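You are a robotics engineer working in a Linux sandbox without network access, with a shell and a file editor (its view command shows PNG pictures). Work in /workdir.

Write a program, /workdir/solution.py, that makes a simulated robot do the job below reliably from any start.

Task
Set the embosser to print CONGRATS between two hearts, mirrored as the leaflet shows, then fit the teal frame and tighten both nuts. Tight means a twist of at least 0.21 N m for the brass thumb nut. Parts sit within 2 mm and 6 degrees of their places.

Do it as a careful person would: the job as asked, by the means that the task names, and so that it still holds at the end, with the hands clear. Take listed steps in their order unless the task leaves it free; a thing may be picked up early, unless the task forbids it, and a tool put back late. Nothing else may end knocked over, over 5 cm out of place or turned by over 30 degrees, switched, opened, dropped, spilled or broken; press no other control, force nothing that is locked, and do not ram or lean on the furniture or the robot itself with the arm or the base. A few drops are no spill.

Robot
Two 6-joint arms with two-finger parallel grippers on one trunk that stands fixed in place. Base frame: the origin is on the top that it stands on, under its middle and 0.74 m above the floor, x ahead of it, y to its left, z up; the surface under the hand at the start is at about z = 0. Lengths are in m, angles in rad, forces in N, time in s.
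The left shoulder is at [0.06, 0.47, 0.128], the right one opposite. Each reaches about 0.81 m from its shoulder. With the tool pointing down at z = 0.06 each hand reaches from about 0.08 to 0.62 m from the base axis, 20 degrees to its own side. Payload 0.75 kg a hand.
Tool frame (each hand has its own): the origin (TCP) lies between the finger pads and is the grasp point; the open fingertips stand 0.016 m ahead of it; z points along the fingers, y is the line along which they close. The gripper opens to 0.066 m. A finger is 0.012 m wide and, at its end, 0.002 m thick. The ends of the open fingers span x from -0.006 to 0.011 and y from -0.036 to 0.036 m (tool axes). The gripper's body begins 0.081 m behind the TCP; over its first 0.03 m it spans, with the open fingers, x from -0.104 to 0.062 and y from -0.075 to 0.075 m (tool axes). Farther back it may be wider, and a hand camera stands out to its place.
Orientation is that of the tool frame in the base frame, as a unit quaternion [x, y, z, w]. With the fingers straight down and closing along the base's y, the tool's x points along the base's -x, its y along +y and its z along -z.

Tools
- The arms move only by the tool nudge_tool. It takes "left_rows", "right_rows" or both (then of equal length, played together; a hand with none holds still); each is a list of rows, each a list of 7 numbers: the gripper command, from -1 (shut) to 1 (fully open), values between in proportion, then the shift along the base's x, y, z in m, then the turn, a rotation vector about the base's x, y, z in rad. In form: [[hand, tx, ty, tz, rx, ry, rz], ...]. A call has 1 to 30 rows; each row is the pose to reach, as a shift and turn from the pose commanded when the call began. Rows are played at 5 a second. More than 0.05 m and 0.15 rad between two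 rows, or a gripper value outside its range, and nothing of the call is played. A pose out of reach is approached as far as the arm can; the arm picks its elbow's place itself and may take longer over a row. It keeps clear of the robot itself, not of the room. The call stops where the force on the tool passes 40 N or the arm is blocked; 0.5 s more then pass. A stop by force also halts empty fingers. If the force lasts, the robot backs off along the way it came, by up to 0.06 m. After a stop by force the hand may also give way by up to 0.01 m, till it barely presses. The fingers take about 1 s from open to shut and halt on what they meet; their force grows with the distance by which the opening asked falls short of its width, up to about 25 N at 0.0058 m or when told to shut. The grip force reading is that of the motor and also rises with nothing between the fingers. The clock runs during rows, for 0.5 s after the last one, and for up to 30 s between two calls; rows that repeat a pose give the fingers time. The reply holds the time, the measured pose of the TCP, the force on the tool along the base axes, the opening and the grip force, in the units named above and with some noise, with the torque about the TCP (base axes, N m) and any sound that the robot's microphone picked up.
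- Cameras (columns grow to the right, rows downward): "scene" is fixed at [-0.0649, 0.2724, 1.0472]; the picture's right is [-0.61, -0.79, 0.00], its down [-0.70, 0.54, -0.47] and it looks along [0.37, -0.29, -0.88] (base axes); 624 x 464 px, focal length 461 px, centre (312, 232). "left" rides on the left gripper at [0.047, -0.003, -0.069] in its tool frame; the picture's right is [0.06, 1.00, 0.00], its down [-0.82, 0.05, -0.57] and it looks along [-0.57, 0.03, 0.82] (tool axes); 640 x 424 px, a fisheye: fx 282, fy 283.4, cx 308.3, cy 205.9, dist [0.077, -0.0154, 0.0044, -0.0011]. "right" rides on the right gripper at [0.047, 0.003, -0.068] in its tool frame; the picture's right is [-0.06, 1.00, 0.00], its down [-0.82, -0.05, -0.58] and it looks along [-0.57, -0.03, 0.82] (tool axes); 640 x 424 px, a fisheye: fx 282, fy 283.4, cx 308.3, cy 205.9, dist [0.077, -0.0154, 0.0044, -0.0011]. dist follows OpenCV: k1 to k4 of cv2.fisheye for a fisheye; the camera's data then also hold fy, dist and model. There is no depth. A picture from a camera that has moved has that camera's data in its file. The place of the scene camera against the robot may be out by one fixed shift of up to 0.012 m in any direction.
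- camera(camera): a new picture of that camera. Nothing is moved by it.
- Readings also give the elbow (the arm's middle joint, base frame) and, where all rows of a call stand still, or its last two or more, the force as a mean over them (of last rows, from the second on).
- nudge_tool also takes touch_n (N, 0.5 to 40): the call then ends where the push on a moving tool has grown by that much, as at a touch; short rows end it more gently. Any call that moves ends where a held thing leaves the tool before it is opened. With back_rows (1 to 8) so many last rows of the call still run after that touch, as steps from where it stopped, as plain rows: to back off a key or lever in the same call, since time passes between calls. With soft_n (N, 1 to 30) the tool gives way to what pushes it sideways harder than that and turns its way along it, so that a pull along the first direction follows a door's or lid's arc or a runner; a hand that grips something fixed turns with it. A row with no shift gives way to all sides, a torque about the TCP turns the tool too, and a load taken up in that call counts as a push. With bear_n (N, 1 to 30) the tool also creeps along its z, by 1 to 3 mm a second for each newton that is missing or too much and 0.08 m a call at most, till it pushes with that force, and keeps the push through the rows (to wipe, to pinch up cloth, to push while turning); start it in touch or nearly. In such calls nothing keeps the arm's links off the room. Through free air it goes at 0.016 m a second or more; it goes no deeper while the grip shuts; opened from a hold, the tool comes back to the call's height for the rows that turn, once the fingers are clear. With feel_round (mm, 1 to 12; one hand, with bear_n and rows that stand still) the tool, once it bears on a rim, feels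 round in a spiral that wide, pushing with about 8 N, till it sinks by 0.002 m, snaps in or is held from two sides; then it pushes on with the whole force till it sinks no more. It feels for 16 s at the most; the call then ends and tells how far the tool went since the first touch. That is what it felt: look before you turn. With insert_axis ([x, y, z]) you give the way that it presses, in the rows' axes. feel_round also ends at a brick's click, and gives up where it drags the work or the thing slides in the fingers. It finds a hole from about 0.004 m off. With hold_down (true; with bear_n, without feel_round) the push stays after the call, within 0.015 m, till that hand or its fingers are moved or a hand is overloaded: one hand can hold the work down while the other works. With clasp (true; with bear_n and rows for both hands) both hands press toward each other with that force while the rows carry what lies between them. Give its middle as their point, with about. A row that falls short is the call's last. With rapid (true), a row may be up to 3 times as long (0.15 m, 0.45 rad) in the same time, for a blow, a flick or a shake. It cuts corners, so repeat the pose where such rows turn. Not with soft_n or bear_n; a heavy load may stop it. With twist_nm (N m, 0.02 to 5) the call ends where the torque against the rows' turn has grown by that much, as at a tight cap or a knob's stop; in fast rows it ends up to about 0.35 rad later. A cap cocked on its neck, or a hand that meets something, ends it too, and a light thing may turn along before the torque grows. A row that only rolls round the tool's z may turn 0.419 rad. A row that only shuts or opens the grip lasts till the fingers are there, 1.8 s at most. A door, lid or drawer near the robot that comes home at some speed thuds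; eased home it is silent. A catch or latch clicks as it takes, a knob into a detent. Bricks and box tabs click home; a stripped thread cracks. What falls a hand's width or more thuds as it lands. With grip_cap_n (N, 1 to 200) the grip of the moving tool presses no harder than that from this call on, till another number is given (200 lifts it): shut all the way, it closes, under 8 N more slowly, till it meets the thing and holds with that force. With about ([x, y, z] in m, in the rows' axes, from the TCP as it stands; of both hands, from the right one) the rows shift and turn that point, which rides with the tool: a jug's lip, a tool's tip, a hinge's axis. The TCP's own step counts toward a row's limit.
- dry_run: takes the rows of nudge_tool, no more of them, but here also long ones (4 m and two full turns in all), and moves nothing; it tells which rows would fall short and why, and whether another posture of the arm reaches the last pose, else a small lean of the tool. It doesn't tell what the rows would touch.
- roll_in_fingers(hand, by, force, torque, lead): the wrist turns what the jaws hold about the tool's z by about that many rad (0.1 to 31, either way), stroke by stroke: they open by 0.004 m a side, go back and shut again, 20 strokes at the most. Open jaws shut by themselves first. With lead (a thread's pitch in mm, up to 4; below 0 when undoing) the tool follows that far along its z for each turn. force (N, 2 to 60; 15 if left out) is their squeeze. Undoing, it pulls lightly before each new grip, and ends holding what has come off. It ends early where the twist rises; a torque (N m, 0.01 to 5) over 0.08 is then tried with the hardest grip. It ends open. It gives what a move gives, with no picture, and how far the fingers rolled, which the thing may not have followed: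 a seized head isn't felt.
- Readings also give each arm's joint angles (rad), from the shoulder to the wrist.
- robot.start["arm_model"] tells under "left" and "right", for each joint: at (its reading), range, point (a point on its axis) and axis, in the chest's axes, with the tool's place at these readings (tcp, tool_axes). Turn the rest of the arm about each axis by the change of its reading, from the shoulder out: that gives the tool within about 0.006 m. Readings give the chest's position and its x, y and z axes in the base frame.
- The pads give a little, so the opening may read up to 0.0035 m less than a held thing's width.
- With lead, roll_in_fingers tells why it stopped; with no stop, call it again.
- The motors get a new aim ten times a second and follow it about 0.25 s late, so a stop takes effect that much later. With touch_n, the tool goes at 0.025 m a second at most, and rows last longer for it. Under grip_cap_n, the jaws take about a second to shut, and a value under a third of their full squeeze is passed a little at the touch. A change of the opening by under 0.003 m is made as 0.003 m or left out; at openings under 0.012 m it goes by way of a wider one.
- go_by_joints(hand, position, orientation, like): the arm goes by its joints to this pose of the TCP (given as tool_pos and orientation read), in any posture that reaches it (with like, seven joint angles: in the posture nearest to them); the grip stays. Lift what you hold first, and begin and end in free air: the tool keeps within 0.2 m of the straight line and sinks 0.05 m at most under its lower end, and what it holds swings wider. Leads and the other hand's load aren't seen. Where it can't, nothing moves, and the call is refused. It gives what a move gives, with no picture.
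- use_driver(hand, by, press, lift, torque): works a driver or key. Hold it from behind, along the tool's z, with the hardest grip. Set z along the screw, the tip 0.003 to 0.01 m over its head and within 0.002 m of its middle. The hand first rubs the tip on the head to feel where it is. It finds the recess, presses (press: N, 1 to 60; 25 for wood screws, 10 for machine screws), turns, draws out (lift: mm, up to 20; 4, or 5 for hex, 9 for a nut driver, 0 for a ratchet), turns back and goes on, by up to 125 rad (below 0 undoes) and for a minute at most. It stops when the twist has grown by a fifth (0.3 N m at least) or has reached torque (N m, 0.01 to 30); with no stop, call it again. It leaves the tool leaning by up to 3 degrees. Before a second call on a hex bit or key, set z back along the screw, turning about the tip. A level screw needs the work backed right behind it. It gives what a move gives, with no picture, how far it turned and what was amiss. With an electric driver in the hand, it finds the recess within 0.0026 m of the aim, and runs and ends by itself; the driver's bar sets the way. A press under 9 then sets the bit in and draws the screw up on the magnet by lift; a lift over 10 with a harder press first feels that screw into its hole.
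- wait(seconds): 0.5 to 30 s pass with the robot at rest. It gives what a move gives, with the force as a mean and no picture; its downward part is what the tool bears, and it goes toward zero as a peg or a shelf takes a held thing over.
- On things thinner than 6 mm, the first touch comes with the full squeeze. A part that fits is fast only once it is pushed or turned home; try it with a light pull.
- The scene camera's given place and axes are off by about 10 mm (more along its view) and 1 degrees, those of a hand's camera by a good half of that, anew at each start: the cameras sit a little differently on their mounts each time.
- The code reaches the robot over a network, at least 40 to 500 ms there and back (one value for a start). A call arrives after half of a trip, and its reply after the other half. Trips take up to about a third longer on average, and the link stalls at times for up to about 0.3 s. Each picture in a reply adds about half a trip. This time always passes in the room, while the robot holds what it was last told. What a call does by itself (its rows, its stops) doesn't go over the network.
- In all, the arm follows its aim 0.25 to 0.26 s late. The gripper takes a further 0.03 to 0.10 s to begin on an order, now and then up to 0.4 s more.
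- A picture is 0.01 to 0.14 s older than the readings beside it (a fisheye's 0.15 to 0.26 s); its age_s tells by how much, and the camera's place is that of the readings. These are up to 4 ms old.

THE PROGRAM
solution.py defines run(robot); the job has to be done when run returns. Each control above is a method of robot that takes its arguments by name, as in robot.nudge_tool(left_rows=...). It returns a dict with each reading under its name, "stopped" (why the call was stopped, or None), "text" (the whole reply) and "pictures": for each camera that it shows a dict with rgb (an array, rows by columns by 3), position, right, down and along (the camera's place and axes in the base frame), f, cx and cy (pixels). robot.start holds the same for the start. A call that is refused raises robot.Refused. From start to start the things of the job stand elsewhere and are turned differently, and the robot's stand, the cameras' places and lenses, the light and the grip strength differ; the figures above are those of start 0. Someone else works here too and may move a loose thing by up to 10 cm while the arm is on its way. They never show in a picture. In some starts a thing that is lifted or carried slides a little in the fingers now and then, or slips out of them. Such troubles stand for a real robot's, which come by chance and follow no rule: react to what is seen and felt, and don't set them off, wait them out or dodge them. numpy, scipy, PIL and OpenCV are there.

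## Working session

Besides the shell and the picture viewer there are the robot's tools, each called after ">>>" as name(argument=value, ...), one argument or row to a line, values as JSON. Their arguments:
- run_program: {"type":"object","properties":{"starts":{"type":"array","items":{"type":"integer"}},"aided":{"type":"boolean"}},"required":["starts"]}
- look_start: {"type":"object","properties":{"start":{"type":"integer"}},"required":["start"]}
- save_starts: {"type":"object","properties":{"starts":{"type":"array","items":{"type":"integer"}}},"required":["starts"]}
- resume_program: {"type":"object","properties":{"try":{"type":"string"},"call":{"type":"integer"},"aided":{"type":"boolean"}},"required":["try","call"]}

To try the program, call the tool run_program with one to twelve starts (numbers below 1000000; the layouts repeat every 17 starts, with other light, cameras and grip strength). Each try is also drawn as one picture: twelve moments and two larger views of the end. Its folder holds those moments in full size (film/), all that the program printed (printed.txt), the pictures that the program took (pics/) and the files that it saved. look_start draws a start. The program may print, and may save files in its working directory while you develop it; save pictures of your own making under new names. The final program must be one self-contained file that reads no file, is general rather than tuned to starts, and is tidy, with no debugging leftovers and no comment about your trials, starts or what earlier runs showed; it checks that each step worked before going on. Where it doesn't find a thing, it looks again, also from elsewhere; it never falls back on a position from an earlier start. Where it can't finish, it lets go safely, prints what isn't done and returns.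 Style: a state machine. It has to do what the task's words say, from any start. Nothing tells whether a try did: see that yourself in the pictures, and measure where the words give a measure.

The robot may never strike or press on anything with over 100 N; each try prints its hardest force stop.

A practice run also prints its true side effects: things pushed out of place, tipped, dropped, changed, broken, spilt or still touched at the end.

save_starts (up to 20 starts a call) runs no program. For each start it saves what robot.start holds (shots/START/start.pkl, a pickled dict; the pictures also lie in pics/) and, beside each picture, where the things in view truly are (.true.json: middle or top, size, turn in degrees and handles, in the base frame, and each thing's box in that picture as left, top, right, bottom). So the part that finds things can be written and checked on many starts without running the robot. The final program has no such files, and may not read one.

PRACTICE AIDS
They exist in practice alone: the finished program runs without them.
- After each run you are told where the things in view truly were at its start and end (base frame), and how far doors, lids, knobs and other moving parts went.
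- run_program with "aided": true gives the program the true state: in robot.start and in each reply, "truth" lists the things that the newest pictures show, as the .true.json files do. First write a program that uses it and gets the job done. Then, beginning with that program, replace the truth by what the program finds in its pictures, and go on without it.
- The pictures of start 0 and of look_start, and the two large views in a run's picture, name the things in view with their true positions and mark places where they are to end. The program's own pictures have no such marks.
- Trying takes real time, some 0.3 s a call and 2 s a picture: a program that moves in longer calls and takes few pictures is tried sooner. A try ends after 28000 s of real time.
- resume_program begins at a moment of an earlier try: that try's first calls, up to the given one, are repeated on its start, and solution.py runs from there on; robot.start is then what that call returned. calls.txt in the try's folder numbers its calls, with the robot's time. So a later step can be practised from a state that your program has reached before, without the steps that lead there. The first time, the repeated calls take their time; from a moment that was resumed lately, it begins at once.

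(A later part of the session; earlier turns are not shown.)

```bash
cd /workdir; cat src/g_plan.py src/h_steps.py
```

```text
# ---------------------------------------------------------------- keeping clear

PAGE = pose(rot(X_AXIS * (math.pi / 2 - PAGE_LEAN + 0.05)))
SOLID = {
    "rail": [(np.eye(4), mm(-162, -28, 0), mm(162, 28, 20))] +
            [(np.eye(4), mm(x - 4, -4, 0), mm(x + 4, 4, 42)) for x in (-143, 143)],
    "frame": [(np.eye(4), mm(-160, -22, 0), mm(160, 22, 10))],
    "nut": [(flat(0, 0, turn), mm(-13, -8, 0), mm(13, 8, 18)) for turn in np.arange(4) * math.pi / 4],
    # with the leaflet go the wall behind it and the leaflets of the next workplaces
    "leaflet": [(PAGE, mm(a, -30, -150), mm(b, 315, 0)) for a, b in ((-213, 213), (420, 950), (-950, -420))] +
               [(np.eye(4), mm(-1200, 185, 0), mm(1200, 500, 900))],
}
TILE_SOLID = [(np.eye(4), mm(-8.8, -9.5, 0), mm(8.8, 9.5, 26)), (np.eye(4), *TILE_BOXES[1])]
HAND_SOLID = [(np.eye(4), mm(-104, -75, -260), mm(62, 75, -81)), (np.eye(4), mm(-25, -60, -81), mm(62, 60, -40)),
              (np.eye(4), mm(-21, -45, -40), mm(19, 45, 16))]


def hand_points(opening):
    """Points on the skin of the fingers, the camera and the gripper's body, in the tool frame."""
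    points = [np.linspace(hull, np.roll(hull, 1, 0), 7).reshape(-1, 3) for hull in finger_hulls(opening)]
    for xs, ys, zs in (((35, 62), (-15, 15), (-55,)), ((-35, 0, 35), range(-75, 76, 25), (-81, -115)),
                       ((-104, -70, 62), (-35, 0, 35), (-81, -115)), ((-50, 50), (-50, 50), (-160, -210))):
        points.append(mm(*itertools.product(xs, ys, zs)))
    return np.vstack(points)


def leaning(towards, angle):
    """The turn that leans a downward tool so that it points that far towards a level direction."""
    return pose(rot(np.cross(unit([*towards[:2], 0]), UP) * angle))


class Room:
    """The boxes that a hand, and what it holds, has to keep clear of. Alone: the other hand will be out of the way."""

    def __init__(self, scene, arm, but=(), alone=False):
        boxes = [(np.eye(4), mm(-48, -48, 0), mm(48, 48, 95)), (np.eye(4), mm(-45, -30, 0), mm(25, 45, 600))]
        for other in scene.arms:
            for turn in (0, math.pi / 4):
                base = flat(*other.shoulder[:2], turn)
                boxes += [(base, mm(-95, -40, 0), mm(95, 40, 20)), (base, mm(-40, -95, 0), mm(40, 95, 20)),
                          (base, mm(-45, -45, 0), mm(45, 45, 200))]
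            if other is not arm and not alone:
                boxes += moved_boxes(HAND_SOLID, other.pose())
        held = [thing for thing in scene.things() if thing.carrier is arm]
        for thing in scene.things():
            if thing not in held and thing not in but:
                boxes += moved_boxes(SOLID.get(thing.kind, TILE_SOLID), thing.pose())
        boxes += scene.clutter
        self.arm = arm
        self.back = np.array([inv(B) for B, _, _ in boxes])
        self.middle = np.array([(lo + hi) / 2 for _, lo, hi in boxes])
        self.half = np.array([(hi - lo) / 2 for _, lo, hi in boxes])
        self.load = np.zeros((0, 3))
        for thing in held:
            for box in moved_boxes(SOLID.get(thing.kind, TILE_SOLID), thing.local):
                ends = corners(box)
                self.load = np.vstack([self.load, *np.linspace(ends[:4], ends[4:], 40 if thing is scene.frame else 2)])

    def distances(self, points):
        local = np.einsum("bij,nj->bni", self.back[:, :3, :3], points) + self.back[:, None, :3, 3]
        beyond = np.abs(local - self.middle[:, None]) - self.half[:, None]
        return (np.linalg.norm(np.maximum(beyond, 0), axis=2) + np.minimum(beyond.max(2), 0)).min(0)

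    def clearance(self, poses, opening, floor=-0.02):
        """The least distance of the hand and its load from the boxes, and from a level floor."""
        skin = np.vstack([hand_points(opening), self.load])
        return min(min(self.distances(points).min(), points[:, 2].min() - floor)
                   for points in (apply(T, skin) for T in poses))

    def lifted(self, q, rise, pull=0.0):
        """The joints with the tool raised, and drawn towards the shoulder. A tightly folded arm
        lifts away from the shoulder; at full stretch the shoulder alone lifts."""
        T = self.arm.tool_at(q)
        way = (T[:3, 3] - self.arm.shoulder) * (1, 1, 0)
        pull = min(pull, max(np.linalg.norm(way) - 0.22, 0))
        for push in rise * np.array([0, 0.35, 0.7]):
            raised = self.arm.solve(shift(*(rise * UP + (push - pull) * unit(way))) @ T, q, 0.2)
            if raised is not None and fold_margin(raised) > SAFE_FOLD:
                break
        if raised is None:
            turn = np.array([0, rise / np.linalg.norm(way), 0, 0, 0, 0])
            raised = max(q + turn, q - turn, key=lambda joints: self.arm.tool_at(joints)[2, 3])
        return raised

    def route(self, goal, opening):
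        """Legs from where the arm is to the goal: the lowest way that stays well clear."""
        arm, best = self.arm, None
        ends = [arm.tool_at(q) for q in (arm.q, goal)]

        def least_room(path):
            around = self.clearance([arm.tool_at(q) for q in path], opening, LETTER_TOP)
            return min(around, min(map(fold_margin, path)) / 8)

        enough = min(0.012, least_room([arm.q, goal]) - 0.001)
        lowest = min(T[2, 3] for T in ends)
        for level, pull in itertools.product(lowest + np.array([0, 0.02, 0.045, 0.08, 0.13, 0.2]), (0, 0.07, 0.15)):
            up, over = [self.lifted(q, max(level - T[2, 3], 0), pull) for q, T in zip((arm.q, goal), ends)]
            stations = [arm.q, up, over, goal]
            clearance = least_room([q for a, b in zip(stations, stations[1:])
                                    for q in np.linspace(a, b, 2 + int(np.abs(b - a) @ [25, 25, 20, 10, 10, 5]))[1:]])
            if best is None or clearance > best[0] + 0.002:
                best = clearance, stations
            if clearance >= enough:
                break
        stations = best[1]
        return [list(np.linspace(a, b, 5)[1:]) for a, b in zip(stations, stations[1:]) if np.abs(b - a).max() > 1e-4]

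    def vantage(self, target, distance, yaws):
        """Joints at which the camera sees the target above the fingertips, as nearly from above as can be."""
        arm = self.arm
        sight = unit([-math.sin(12 * DEG), 0, math.cos(12 * DEG)])
        for farther, lean, yaw in itertools.product((1, 1.2, 1.45), np.arange(0, 41, 10) * DEG, yaws):
            T = leaning(target - arm.shoulder, lean) @ flat(0, 0, yaw) @ DOWN @ pose(rot(Y_AXIS * 8 * DEG))
            T[:3, 3] = target - T[:3, :3] @ (arm.camera.local[:3, 3] + sight * distance * farther)
            q = arm.solve(T)
            if q is not None and np.linalg.norm((T[:3, 3] - arm.shoulder)[:2]) > 0.16 and \
                    fold_margin(q) > SAFE_FOLD and self.clearance([T], FULL_OPENING) > 0.025:
                return q
        return None


# ---------------------------------------------------------------- the steps, and how to grip for them

HOVER = 45 * MM
TURNING_OPENING = 38 * MM
THREAD_PITCH = 1 * MM


class Step:
    """One part to be fitted.

    homes: the poses on the rail that count; mouth: how far above its home it begins to engage;
    key points: those that have to be within the slack of their places by then;
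    catch: how far into the mouth it is surely engaged; rest: the height to which it then slides by itself.
    """

    def __init__(self, name, kind, homes, mouth, key_points, slack, catch=2.2 * MM, rest=0.0):
        self.name, self.kind, self.homes = name, kind, homes
        self.mouth, self.key_points, self.slack = mouth, np.array(key_points), slack
        self.catch, self.rest = catch, rest
        self.home = self.part = None
        self.may_be_home = self.verified = self.screwed = self.done = False
        self.tries = 0

    def is_home(self, part, raised=0.0):
        """Whether a part that rides on the rail is in its place, or at most so much above it."""
        off = inv(self.home) @ part.local
        heights = apply(off, np.c_[self.key_points, np.zeros(len(self.key_points))])[:, 2]
        square = self.kind == "nut" or abs(yaw_of(off)) < 6 * DEG
        return square and np.linalg.norm(off[:2, 3]) < 2.3 * MM and heights.max() < 1.25 * raised + 2.2 * MM


def name_of(kind):
    return "heart" if kind == "♥" else kind


def list_steps():
    half_turns = [np.eye(4), flat(0, 0, math.pi)]
    steps = [Step(f"tile {index + 1} ({name_of(letter)})", letter,
                  [pocket(index) @ turn for turn in half_turns[:1 + (letter in SAME_UPSIDE_DOWN)]],
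                  RAIL_TOP - POCKET_FLOOR, mm(*itertools.product((-9, 9), (-14, 14))), 0.5 * MM)
             for index, letter in enumerate(WORD)]
    steps.append(Step("the frame", "frame", [shift(z=RAIL_TOP) @ turn for turn in half_turns],
                      STUD_TOP - RAIL_TOP, mm((-143, 0), (143, 0)), 0.55 * MM))
    for side, x in (("right", STUD_X), ("left", -STUD_X)):
        steps.append(Step(f"the {side} nut", "nut",
                          [flat(x, 0, turn, RAIL_TOP + FRAME_HEIGHT) for turn in np.arange(12) * 30 * DEG],
                          STUD_TOP - RAIL_TOP - FRAME_HEIGHT, mm((0, 0)), 0.5 * MM, 3 * MM, NUT_REST))
    return steps


class Jaws:
    """How a kind of part is gripped: its width, the openings to come with, where the pads go, from which sides,
    and how far the tool may lean if the part is to be fitted with that grip."""

    def __init__(self, width, openings, height, offset, turns, fitting_lean=0):
        self.width, self.openings = width * MM, mm(*openings)
        self.height, self.offset = height * MM, offset * MM
        self.turns, self.fitting_lean = np.array(turns) * DEG, fitting_lean * DEG

    def holds(self, leans):
        """The poses of the tool in the part's axes, each with its lean about the line that the fingers close on."""
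        for lean, turn in itertools.product(leans, self.turns):
            yield flat(0, 0, turn, self.height + abs(lean) * 6 * MM) @ pose(rot(Y_AXIS * lean)) @ \
                shift(self.offset, 0, 12 * MM) @ DOWN, lean


TILE_JAWS = Jaws(18.5, (38, 32, 27), 15, 2.5, (0, 90, 180, 270))
JAWS = {"frame": Jaws(44, (58, 52), 6.5, 2.5, (0, 180)), "nut": Jaws(28, (46, 40, 35), 10, 0, range(0, 360, 20), 15)}


class Grip:
    def __init__(self, arm, q, hold, opening, direct, cost):
        self.arm, self.q, self.hold, self.opening, self.direct, self.cost = arm, q, hold, opening, direct, cost


def strain(q):
    """A cost for a nearly straight elbow, a tightly folded one, and a wrist that is rolled nearly to its stop."""
    return 12 * max(0.85 - q[2], 0) + 60 * max(SAFE_FOLD - fold_margin(q), 0) + 3 * max(abs(q[5]) - 2.8, 0)


def best_home(scene, step, arm, hold):
    """The cost of fitting a part that is held so, and the home to take it to; None if the arm cannot.
    The camera should look along the rail: over its empty pockets, or from its end."""
    options = []
    for home in step.homes:
        q = arm.solve(scene.rail.pose() @ shift(z=step.mouth + 4 * MM) @ home @ hold)
        heading = yaw_of(home @ hold @ DOWN)
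        if q is not None and (step.kind == "nut" or abs(math.sin(heading)) < 0.3):
            wanted = math.pi if step.kind == "nut" and home[0, 3] > 0 else 0
            options.append((strain(q) + abs(wrap(heading - wanted)), home))
    return min(options, key=lambda option: option[0], default=None)


def plan_grip(scene, step, T, but, leans=(0, 12, -12, 23, -23, 34, -34, 42, -42), shun=()):
    """The best grip on a part that stands at T. A direct one takes it home; any other takes it to a better place."""
    jaws, best = JAWS.get(step.kind, TILE_JAWS), None
    for arm in scene.arms:
        room = Room(scene, arm, but, alone=True)
        for hold, lean in jaws.holds(np.array(leans) * DEG):
            may_finish = abs(lean) <= jaws.fitting_lean
            if best and best.cost < 8 * abs(lean) + (0 if may_finish else 12):
                break
            q = arm.solve(T @ hold, roll_slack=0.13)
            if q is None:
                continue
            finish = best_home(scene, step, arm, hold) if may_finish else None
            cost = strain(q) + 8 * abs(lean) + (finish[0] if finish else 12)
            cost += 0.15 * abs(q[5] - arm.q[5]) + sum(
                15 for tool in shun if np.linalg.norm(gap(tool, arm.tool_at(q)) * [1, 1, 1, 0.02, 0.02, 0.02]) < 0.008)
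            if best and cost > best.cost:
                continue
            descent = np.linspace(room.lifted(q, HOVER), q, 4)
            if not arm.can_pass(descent):
                continue
            for rank, opening in enumerate(jaws.openings):
                clearance = room.clearance([arm.tool_at(joints) for joints in descent], opening)
                total = cost + 0.6 * rank + 0.5 * max(7 - clearance / MM, 0) + 4 * max(2.5 - clearance / MM, 0)
                if clearance > 0 and (best is None or total < best.cost):
                    best = Grip(arm, q, hold, opening, finish is not None, total)
    return best


def plan_relay(scene, step, arm, part):
    """A free place on the table where the arm can set the part down, and from which a direct grip takes it home."""
    room, hold = Room(scene, arm, [part]), inv(part.local)
    opening = JAWS.get(step.kind, TILE_JAWS).openings[1]
    spots = np.array([(x, y, 0.005) for x in np.arange(0.14, 0.5, 0.015) for y in np.arange(-0.35, 0.12, 0.015)])
    spots = spots[np.linalg.norm((spots - arm.shoulder)[:, :2], axis=1) < 0.66]
    costs = np.linalg.norm(spots - part.position(), axis=1) + 10 * np.maximum(0.05 - room.distances(spots), 0)
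    for other in scene.arms:
        costs += 4 * np.maximum(np.linalg.norm((spots - other.shoulder)[:, :2], axis=1) - 0.55, 0)
    found = []
    for spot in spots[np.argsort(costs)[:240:3]]:
        for turn in np.array([0, 45, -45, 90, -90, 135, -135, 180]) * DEG:
            T = flat(*spot[:2], yaw_of(part.pose()) + turn)
            q = arm.solve(T @ hold)
            if q is None or strain(q) > 2 or room.clearance([T @ hold, shift(z=HOVER) @ T @ hold], opening) < 8 * MM:
                continue
            grip = plan_grip(scene, step, T, [part], leans=(0, 12, -12))
            if grip and grip.direct:
                found.append((grip.cost + strain(q) + 0.2 * abs(turn), T))
                if found[-1][0] < 2 or len(found) > 12:
                    return min(found, key=lambda entry: entry[0])[1]
    return min(found, key=lambda entry: entry[0])[1] if found else None


def on_nut(nut, lean, heading=0.0):
    """The pose of the tool that turns a nut: on its axis, with the fingertips just under its knurl."""
    return shift(*nut.position() + 12 * MM * UP) @ lean @ flat(0, 0, heading, 8.3 * MM) @ DOWN


def plan_strokes(scene, arm, nut, lean):
    """The joints at which the strokes on a nut begin, and how far each may turn; None if the arm cannot.
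    The camera should begin by looking along the rail."""
    room, q = Room(scene, arm, [nut, scene.frame], alone=True), arm.solve(on_nut(nut, lean), roll_slack=1)
    if q is None or q[2] < 0.6:
        return None
    rolls = np.arange(-2.9, 2.95, 0.1)
    starts = [np.r_[q[:5], roll * arm.roll_way[5]] for roll in rolls]
    tools = [arm.tool_at(joints) for joints in starts]
    clear = [room.clearance([T, shift(z=0.02) @ T], TURNING_OPENING) > 4 * MM for T in tools]
    outward = unit(nut.position() - scene.rail.position())
    for count in (30, 20, 12, 6):
        options = [first for first in range(len(rolls) - count) if all(clear[first:first + count + 1])]
        if options:
            return starts[max(options, key=lambda first: tools[first][:3, 0] @ outward)], count * 0.1
    return None
```

```bash
cd /workdir; cat src/a_math.py src/c_parts.py src/d_belief.py
```

```text
"""Sets the embosser to print CONGRATS between two hearts, fits its frame and tightens both nuts.

The hand cameras find the parts by fitting their outlines to the pictures. One Kalman filter keeps the poses of the
parts together with the errors of the arms and of the camera mounts. The state machine in Job takes one part at a time:

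    FIND_RAIL > SURVEY > CHOOSE > APPROACH > GRASP > CARRY > SEAT > RELEASE > VERIFY    each tile, the frame, each nut
                                > RUN_DOWN > TIGHTEN                                    each nut, once it is on its stud
                                > CHECK                                                 before the frame, and at the end

SEARCH looks for a part that is missing, RELAY sets a part down for a better grip, RECOVER follows a move that
was stopped, and FINISH takes the hands away.
"""

import collections
import enum
import itertools
import math
import re

import cv2
import numpy as np
from scipy.spatial.transform import Rotation

MM = 0.001
DEG = math.pi / 180
X_AXIS, Y_AXIS, UP = np.eye(3)


# ---------------------------------------------------------------- rigid motions

def rot(vector):
    return cv2.Rodrigues(np.asarray(vector, float))[0]


def rotvec(matrix):
    return Rotation.from_matrix(matrix).as_rotvec()


def pose(R=None, p=(0, 0, 0)):
    T = np.eye(4)
    if R is not None:
        T[:3, :3] = R
    T[:3, 3] = p
    return T


def shift(x=0.0, y=0.0, z=0.0):
    return pose(None, (x, y, z))


def flat(x, y, yaw, z=0.0):
    return pose(rot(UP * yaw), (x, y, z))


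def yaw_of(T):
    return math.atan2(T[1, 0] - T[0, 1], T[0, 0] + T[1, 1])


def tilt_of(T):
    return math.acos(np.clip(T[2, 2], -1, 1))


def inv(T):
    return pose(T[:3, :3].T, -T[:3, :3].T @ T[:3, 3])


def apply(T, points):
    return np.asarray(points, float) @ T[:3, :3].T + T[:3, 3]


def step_to_pose(step):
    return pose(rot(step[3:]), step[:3])


def pose_to_step(T):
    return np.r_[T[:3, 3], rotvec(T[:3, :3])]


def gap(T, goal):
    """The shift and the turn, in the base's axes, from one pose to another."""
    return np.r_[goal[:3, 3] - T[:3, 3], rotvec(goal[:3, :3] @ T[:3, :3].T)]


def adjoint(T):
    """Carries a small step (shift, turn) from T's own axes into the axes that T is given in."""
    R, p = T[:3, :3], T[:3, 3]
    return np.block([[R, np.cross(p, R.T).T], [np.zeros((3, 3)), R]])


def spread(*sigmas):
    return np.diag(np.square(sigmas))


def wrap(angle):
    return (angle + math.pi) % (2 * math.pi) - math.pi


def unit(v):
    v = np.asarray(v, float)
    return v / (np.linalg.norm(v, axis=-1, keepdims=True) + 1e-12)


def orthonormal(columns):
    u, _, vt = np.linalg.svd(np.array(columns, float).T)
    return u @ vt



# ---------------------------------------------------------------- the shapes of the parts

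WORD = "♥CONGRATS♥"                     # mirrored: it runs from the robot's right to its left
RAIL_TOP, POCKET_FLOOR, POCKET_PITCH = 20 * MM, 13.6 * MM, 20.97 * MM
STUD_X, STUD_TOP = 143 * MM, 42 * MM
FRAME_HEIGHT, NUT_HEIGHT = 10 * MM, 18 * MM
NUT_REST = 6 * MM                       # how high over the frame a nut rests before it is turned
LETTER_FOOT, LETTER_TOP = 23.9 * MM, 26 * MM
PAGE_LEAN = 34 * DEG
BODY, ACROSS = 1, 2                     # tags of outline points


def mm(*values):
    return np.array(values, float) * MM


TILE_BOXES = [(mm(-8.8, -9.5, 0), mm(8.8, 9.5, 23.1)), (mm(-8.8, -13.7, 0), mm(8.8, 13.7, 5.6))]


def pocket(index):
    return shift((4.5 - index) * POCKET_PITCH, 0, POCKET_FLOOR)


def rail_outline():
    rail = Outline([(mm(-162, -28, 0), mm(162, 28, 13))] + [(mm(x - 3, -3, 20), mm(x + 3, 3, 41)) for x in (-143, 143)])
    for s in (-1, 1):
        rail.line(mm(-161.6, s * 27.5, 20), mm(161.6, s * 27.5, 20), 5 * MM, -s * Y_AXIS)
        rail.line(mm(s * 161.6, -27.5, 20), mm(s * 161.6, 27.5, 20), 5 * MM, -s * X_AXIS, tag=ACROSS)
        for index in range(len(WORD)):
            x = pocket(index)[0, 3] / MM
            rail.line(mm(x - 9.8, s * 14.45, 20), mm(x + 9.8, s * 14.45, 20), 5 * MM, s * Y_AXIS, -s * Y_AXIS)
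            rail.line(mm(x + s * 9.8, -14.45, 20), mm(x + s * 9.8, 14.45, 20), 5 * MM, s * X_AXIS,
                      0.15 * UP - s * X_AXIS, tag=ACROSS)
        rail.circle((s * STUD_X, 0, STUD_TOP), 2.15 * MM, 8, 0)
    return rail


def frame_outline(bore=3.3 * MM):
    frame = Outline([(mm(-160, -22, 1.5), mm(160, -10.6, 10)), (mm(-160, 10.6, 1.5), mm(160, 22, 10)),
                     (mm(-160, -22, 1.5), mm(-106, 22, 10)), (mm(106, -22, 1.5), mm(160, 22, 10))])
    for s in (-1, 1):
        for a, b, out, pitch, tag in (((-160, s * 21.9), (160, s * 21.9), s * Y_AXIS, 7, BODY),
                                      ((s * 160, -21.9), (s * 160, 21.9), s * X_AXIS, 4, ACROSS),
                                      ((-106, s * 10.55), (106, s * 10.55), -s * Y_AXIS, 7, BODY),
                                      ((s * 106, -10.55), (s * 106, 10.55), -s * X_AXIS, 4, ACROSS)):
            frame.line(mm(*a, 10), mm(*b, 10), pitch * MM, -out, -out, "teal", tag)
            frame.line(mm(*a, 10), mm(*b, 10), pitch * MM, -out, out - 0.1 * UP, "light", tag)
            if out @ mm(*a, 0) > 0:
                frame.line(mm(*a, 0.3), mm(*b, 0.3), pitch * MM, -out, out - 0.1 * UP, "teal", tag)
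        frame.circle((s * STUD_X, 0, FRAME_HEIGHT), bore, 10, 1)
    return frame


def nut_outline():
    nut = Outline([(mm(-9.5, -9.5, 7.5), mm(9.5, 9.5, 17.5))])
    angles = np.arange(48) * 7.5 * DEG
    out = np.stack([np.cos(angles), np.sin(angles), 0 * angles], 1)
    along = np.cross(UP, out)
    nut.add(13.85 * MM * out + 17.7 * MM * UP, along, -out, 0.15 * UP - out, "brass", BODY)
    nut.add(13.3 * MM * out + NUT_HEIGHT * UP, along, 0, out - 0.15 * UP)
    nut.add(13.9 * MM * out + 7.1 * MM * UP, along, -out, out - 0.1 * UP, "brass", BODY)
    nut.circle(17.7 * MM * UP, 3.6 * MM, 10, 0)
    return nut


def leaflet_outline():
    page = pose(rot(X_AXIS * (math.pi / 2 - PAGE_LEAN)))
    sheet = Outline([(mm(-210, 0, -2), mm(210, 320, 0))])
    sheet.line(mm(-210, 2, 0), mm(210, 2, 0), 8 * MM, Y_AXIS)
    for s in (-1, 1):
        sheet.line(mm(s * 210, 2, 0), mm(s * 210, 200, 0), 8 * MM, -s * X_AXIS)
    return Outline().joined(sheet, page)


def finger_outline(opening):
    edges = (((-0.5, 0.1, 14), (-21, 5.8, -42.4), -X_AXIS, 2.5),       # both ends, the light side, the pitch
             ((1.5, 0, 15.7), (10, 0, 15.8), UP, 1.4),
             ((8.5, 5.5, -29.3), (10.7, 6.7, -40.8), -X_AXIS, 2),
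             ((11.7, 6.8, -43.5), (18.2, 7.4, -50.3), -X_AXIS, 1.6),
             ((19.1, 7.7, -55.6), (12.1, 7.2, -55.9), UP, 1.4),
             ((9.5, 1.8, 16.6), (18.6, 21.8, -28.9), X_AXIS, 2.1))
    fingers = Outline()
    for s in (-1, 1):
        for a, b, rising, pitch in edges:
            a, b = [(mm(*end) + opening / 2 * Y_AXIS) * (1, s, 1) for end in (a, b)]
            fingers.line(a, b, pitch * MM, rising, trim=0)
    return fingers


def finger_hulls(opening):
    """Corner points of convex pieces that cover the fingers, in the tool frame."""
    pieces = (((-0.5, 0, 16), (10, 2, 16), (19, 22, -29), (-21, 6, -42)),
              ((19, 22, -29), (28, 35, -50), (28, 8, -50), (21, 6, -37), (-21, 6, -42), (-23, 7, -58), (25, 9, -65)))
    return [(mm(*piece) + opening / 2 * Y_AXIS) * (1, s, 1) for piece in pieces for s in (-1, 1)]


def arc(x, y, a, b, first, last):
    angles = np.linspace(first, last, 40) * DEG
    return list(zip(x + a * np.cos(angles), y + b * np.sin(angles)))


def bowl(width, bottom):
    return [(-4, -6), (-4, 6)] + arc(0.8, (6 + bottom) / 2, width, (6 - bottom) / 2, 90, -90) + [(-4, bottom)]


HEART = arc(3.55, 2.77, 3.55, 3.55, -46, 172) + arc(-3.55, 2.77, 3.55, 3.55, 8, 226) + [(0, -5.7)]
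STROKES = {                             # middle lines in mm, as the letters print
    "♥": [],
    "A": [[(-5, -6), (0, 5.9), (5, -6)], [(-3.5, -2.6), (3.5, -2.6)]],
    "C": [arc(0.4, 0, 5.2, 6, 45, 315)],
    "E": [[(4, 6), (-4, 6), (-4, -6), (4, -6)], [(-4, 0), (3, 0)]],
    "G": [arc(0, 0, 4.9, 5.9, 52, 348) + [(0.8, -1.25)]],
    "N": [[(-4.5, -6), (-4.5, 6), (4.5, -6), (4.5, 6)]],
    "O": [arc(0, 0, 5, 6, 0, 360)],
    "P": [bowl(3.4, -0.8)],
    "R": [bowl(3.2, -0.4), [(0, -0.4), (4.5, -6)]],
    "S": [arc(0, 3, 4.2, 3, 30, 270) + arc(0, -3, 4.2, 3, 90, -150)],
    "T": [[(-4.9, 6), (4.9, 6)], [(0, 6), (0, -5.9)]],
}
SAME_UPSIDE_DOWN = "NOS"


class Glyph:
    """The raised, mirrored letter of a tile: as a drawing, and as an outline together with the tile's body."""

    SIZE, CELL = 240, 0.1 * MM
    PATCH = np.stack([*np.meshgrid(*[np.linspace(-9.3, 9.3, 32) * MM] * 2), np.zeros((32, 32))], -1)

    def __init__(self, letter):
        self.letter = letter
        ink = np.zeros((self.SIZE, self.SIZE), np.uint8)

        def cells(points):
            return np.round((mm(*points) * (-1, 1) / self.CELL + self.SIZE / 2) * 16).astype(np.int32)

        cv2.polylines(ink, [cells(stroke) for stroke in STROKES[letter]], False, 1, 22, shift=4)
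        if letter == "♥":
            cv2.fillPoly(ink, [cells(HEART)], 1, shift=4)
        self.ink = ink.astype(np.float32)
        self.soft = cv2.GaussianBlur(self.ink, (0, 0), 8)
        self.middle = np.r_[(np.argwhere(ink).mean(0)[::-1] - self.SIZE / 2) * self.CELL, 0]
        self.outline = self._body()
        rise = np.gradient(cv2.GaussianBlur(self.ink, (0, 0), 3))
        for contour in cv2.findContours(ink, cv2.RETR_LIST, cv2.CHAIN_APPROX_NONE)[0]:
            for z, every, facing in ((LETTER_TOP, 11, (1, 1, 0.15)), (LETTER_FOOT, 26, (-1, -1, 0))):
                u, v = contour[::every, 0].T
                inward = unit(np.stack([rise[1][v, u], rise[0][v, u], 0.0 * u], 1))
                points = np.stack([u - self.SIZE / 2, v - self.SIZE / 2, 0 * u], 1) * self.CELL + z * UP
                self.outline.add(points, np.cross(UP, inward), inward, (inward + UP) * facing, "red")

    @staticmethod
    def _body():
        body = Outline(TILE_BOXES)
        (x, y, top), (_, foot, rim) = TILE_BOXES[0][1], TILE_BOXES[1][1]
        for s in (-1, 1):
            edges = [((-x, s * y, top), (x, s * y, top)), ((s * x, -y, top), (s * x, y, top)),
                     ((-x, s * foot, rim), (x, s * foot, rim)), ((-x, s * foot, 0), (x, s * foot, 0)),
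                     ((s * x, -foot, 0), (s * x, foot, 0))]
            edges += [((s * x, t * y, rim), (s * x, t * y, top)) for t in (-1, 1)]
            for a, b in edges:
                body.line(a, b, 2.2 * MM, tag=BODY)
        return body

    def drawn(self, points):
        cells = (points[..., :2] / self.CELL + self.SIZE / 2).astype(np.float32)
        return cv2.remap(self.soft, cells[..., 0], cells[..., 1], cv2.INTER_LINEAR)

    def likeness(self, photo, T):
        """Correlation between the picture and this letter on a tile with the pose T in the camera."""
        points = self.PATCH + LETTER_TOP * UP
        ray = points - inv(T)[:3, 3]
        ray /= np.maximum(-ray[..., 2:], 1e-3)
        drawing = np.max([self.drawn(points + ray * depth) for depth in mm(0, 1.1, 2.2)], 0)
        return float(standard(drawing) @ standard(photo.sample("red", photo.lens.project(apply(T, points)))))


def standard(patch):
    return unit(patch.ravel() - patch.mean())


# ---------------------------------------------------------------- what is known of every pose

class Belief:
    """A Kalman filter over the arms' joint errors, the cameras' mounts and the poses of the things."""

    def __init__(self):
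        self.cov = np.zeros((0, 0))
        self.members = []

    def enrol(self, member, cov):
        member.slot = slice(len(self.cov), len(self.cov) + len(cov))
        self.cov = np.pad(self.cov, (0, len(cov)))
        self.cov[member.slot, member.slot] = cov
        self.members.append(member)

    def fade(self, slot, keep, cov):
        """Keeps a share of what is known of some states, and adds doubt to them."""
        self.cov[slot] *= keep
        self.cov[:, slot] *= keep
        self.cov[slot, slot] += cov

    def expect(self, thing, camera):
        """The thing's pose in the camera, and how it depends on the states."""
        T = thing.pose()
        return inv(camera.pose()) @ T, adjoint(inv(T)) @ (thing.sensitivity() - camera.sensitivity())

    def absorb(self, thing, camera, fit, blur=1.0):
        trust = min(1.0, 50 / max(fit.count, 1))
        info, pull = trust * fit.info, trust * fit.pull
        back = adjoint(inv(fit.T))
        noise = blur ** 2 * back @ spread(*mm(0.08, 0.08, 0.08), 0.0007, 0.0007, 0.0007) @ back.T
        applied = np.zeros(len(self.cov))
        for _ in range(3):
            T, H = self.expect(thing, camera)
            cross = self.cov @ H.T
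            gain = cross @ np.linalg.inv(np.eye(6) + info @ (noise + H @ cross))
            change = gain @ (pull + info @ (pose_to_step(inv(T) @ fit.T) + H @ applied))
            for member in self.members:
                member.correct((change - applied)[member.slot])
            applied = change
        self.cov -= gain @ info @ cross.T
        self.cov = (self.cov + self.cov.T) / 2


class Thing:
    """Something rigid, placed relative to its carrier: the table (None), another thing or an arm."""

    def __init__(self, belief, kind, outline, local, cov, carrier=None):
        self.belief, self.kind, self.outline = belief, kind, outline
        self.local, self.carrier = local, carrier
        self.quality = 0.0
        belief.enrol(self, cov)

    def pose(self):
        return self.local if self.carrier is None else self.carrier.pose() @ self.local

    def position(self):
        return self.pose()[:3, 3]

    def boxes(self):
        return moved_boxes(self.outline.boxes, self.pose())

    def sensitivity(self):
        S = np.zeros((6, len(self.belief.cov))) if self.carrier is None else self.carrier.sensitivity()
        S[:, self.slot] = adjoint(self.pose())
        return S

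    def correct(self, step):
        self.local = self.local @ step_to_pose(step)

    def put(self, T, cov, carrier=None):
        """Forgets where it was: it is now at about T in the base frame, and rides on the carrier."""
        self.local, self.carrier = (T if carrier is None else inv(carrier.pose()) @ T), carrier
        self.belief.fade(self.slot, 0, cov)

    def doubt(self, cov):
        self.belief.fade(self.slot, 1, cov)


def on_table(shift_sigma, turn_sigma):
    return spread(shift_sigma, shift_sigma, 0.1 * MM, 0.001, 0.001, turn_sigma)


def anyhow(shift_sigma, turn_sigma):
    return spread(*[shift_sigma] * 3, *[turn_sigma] * 3)
```

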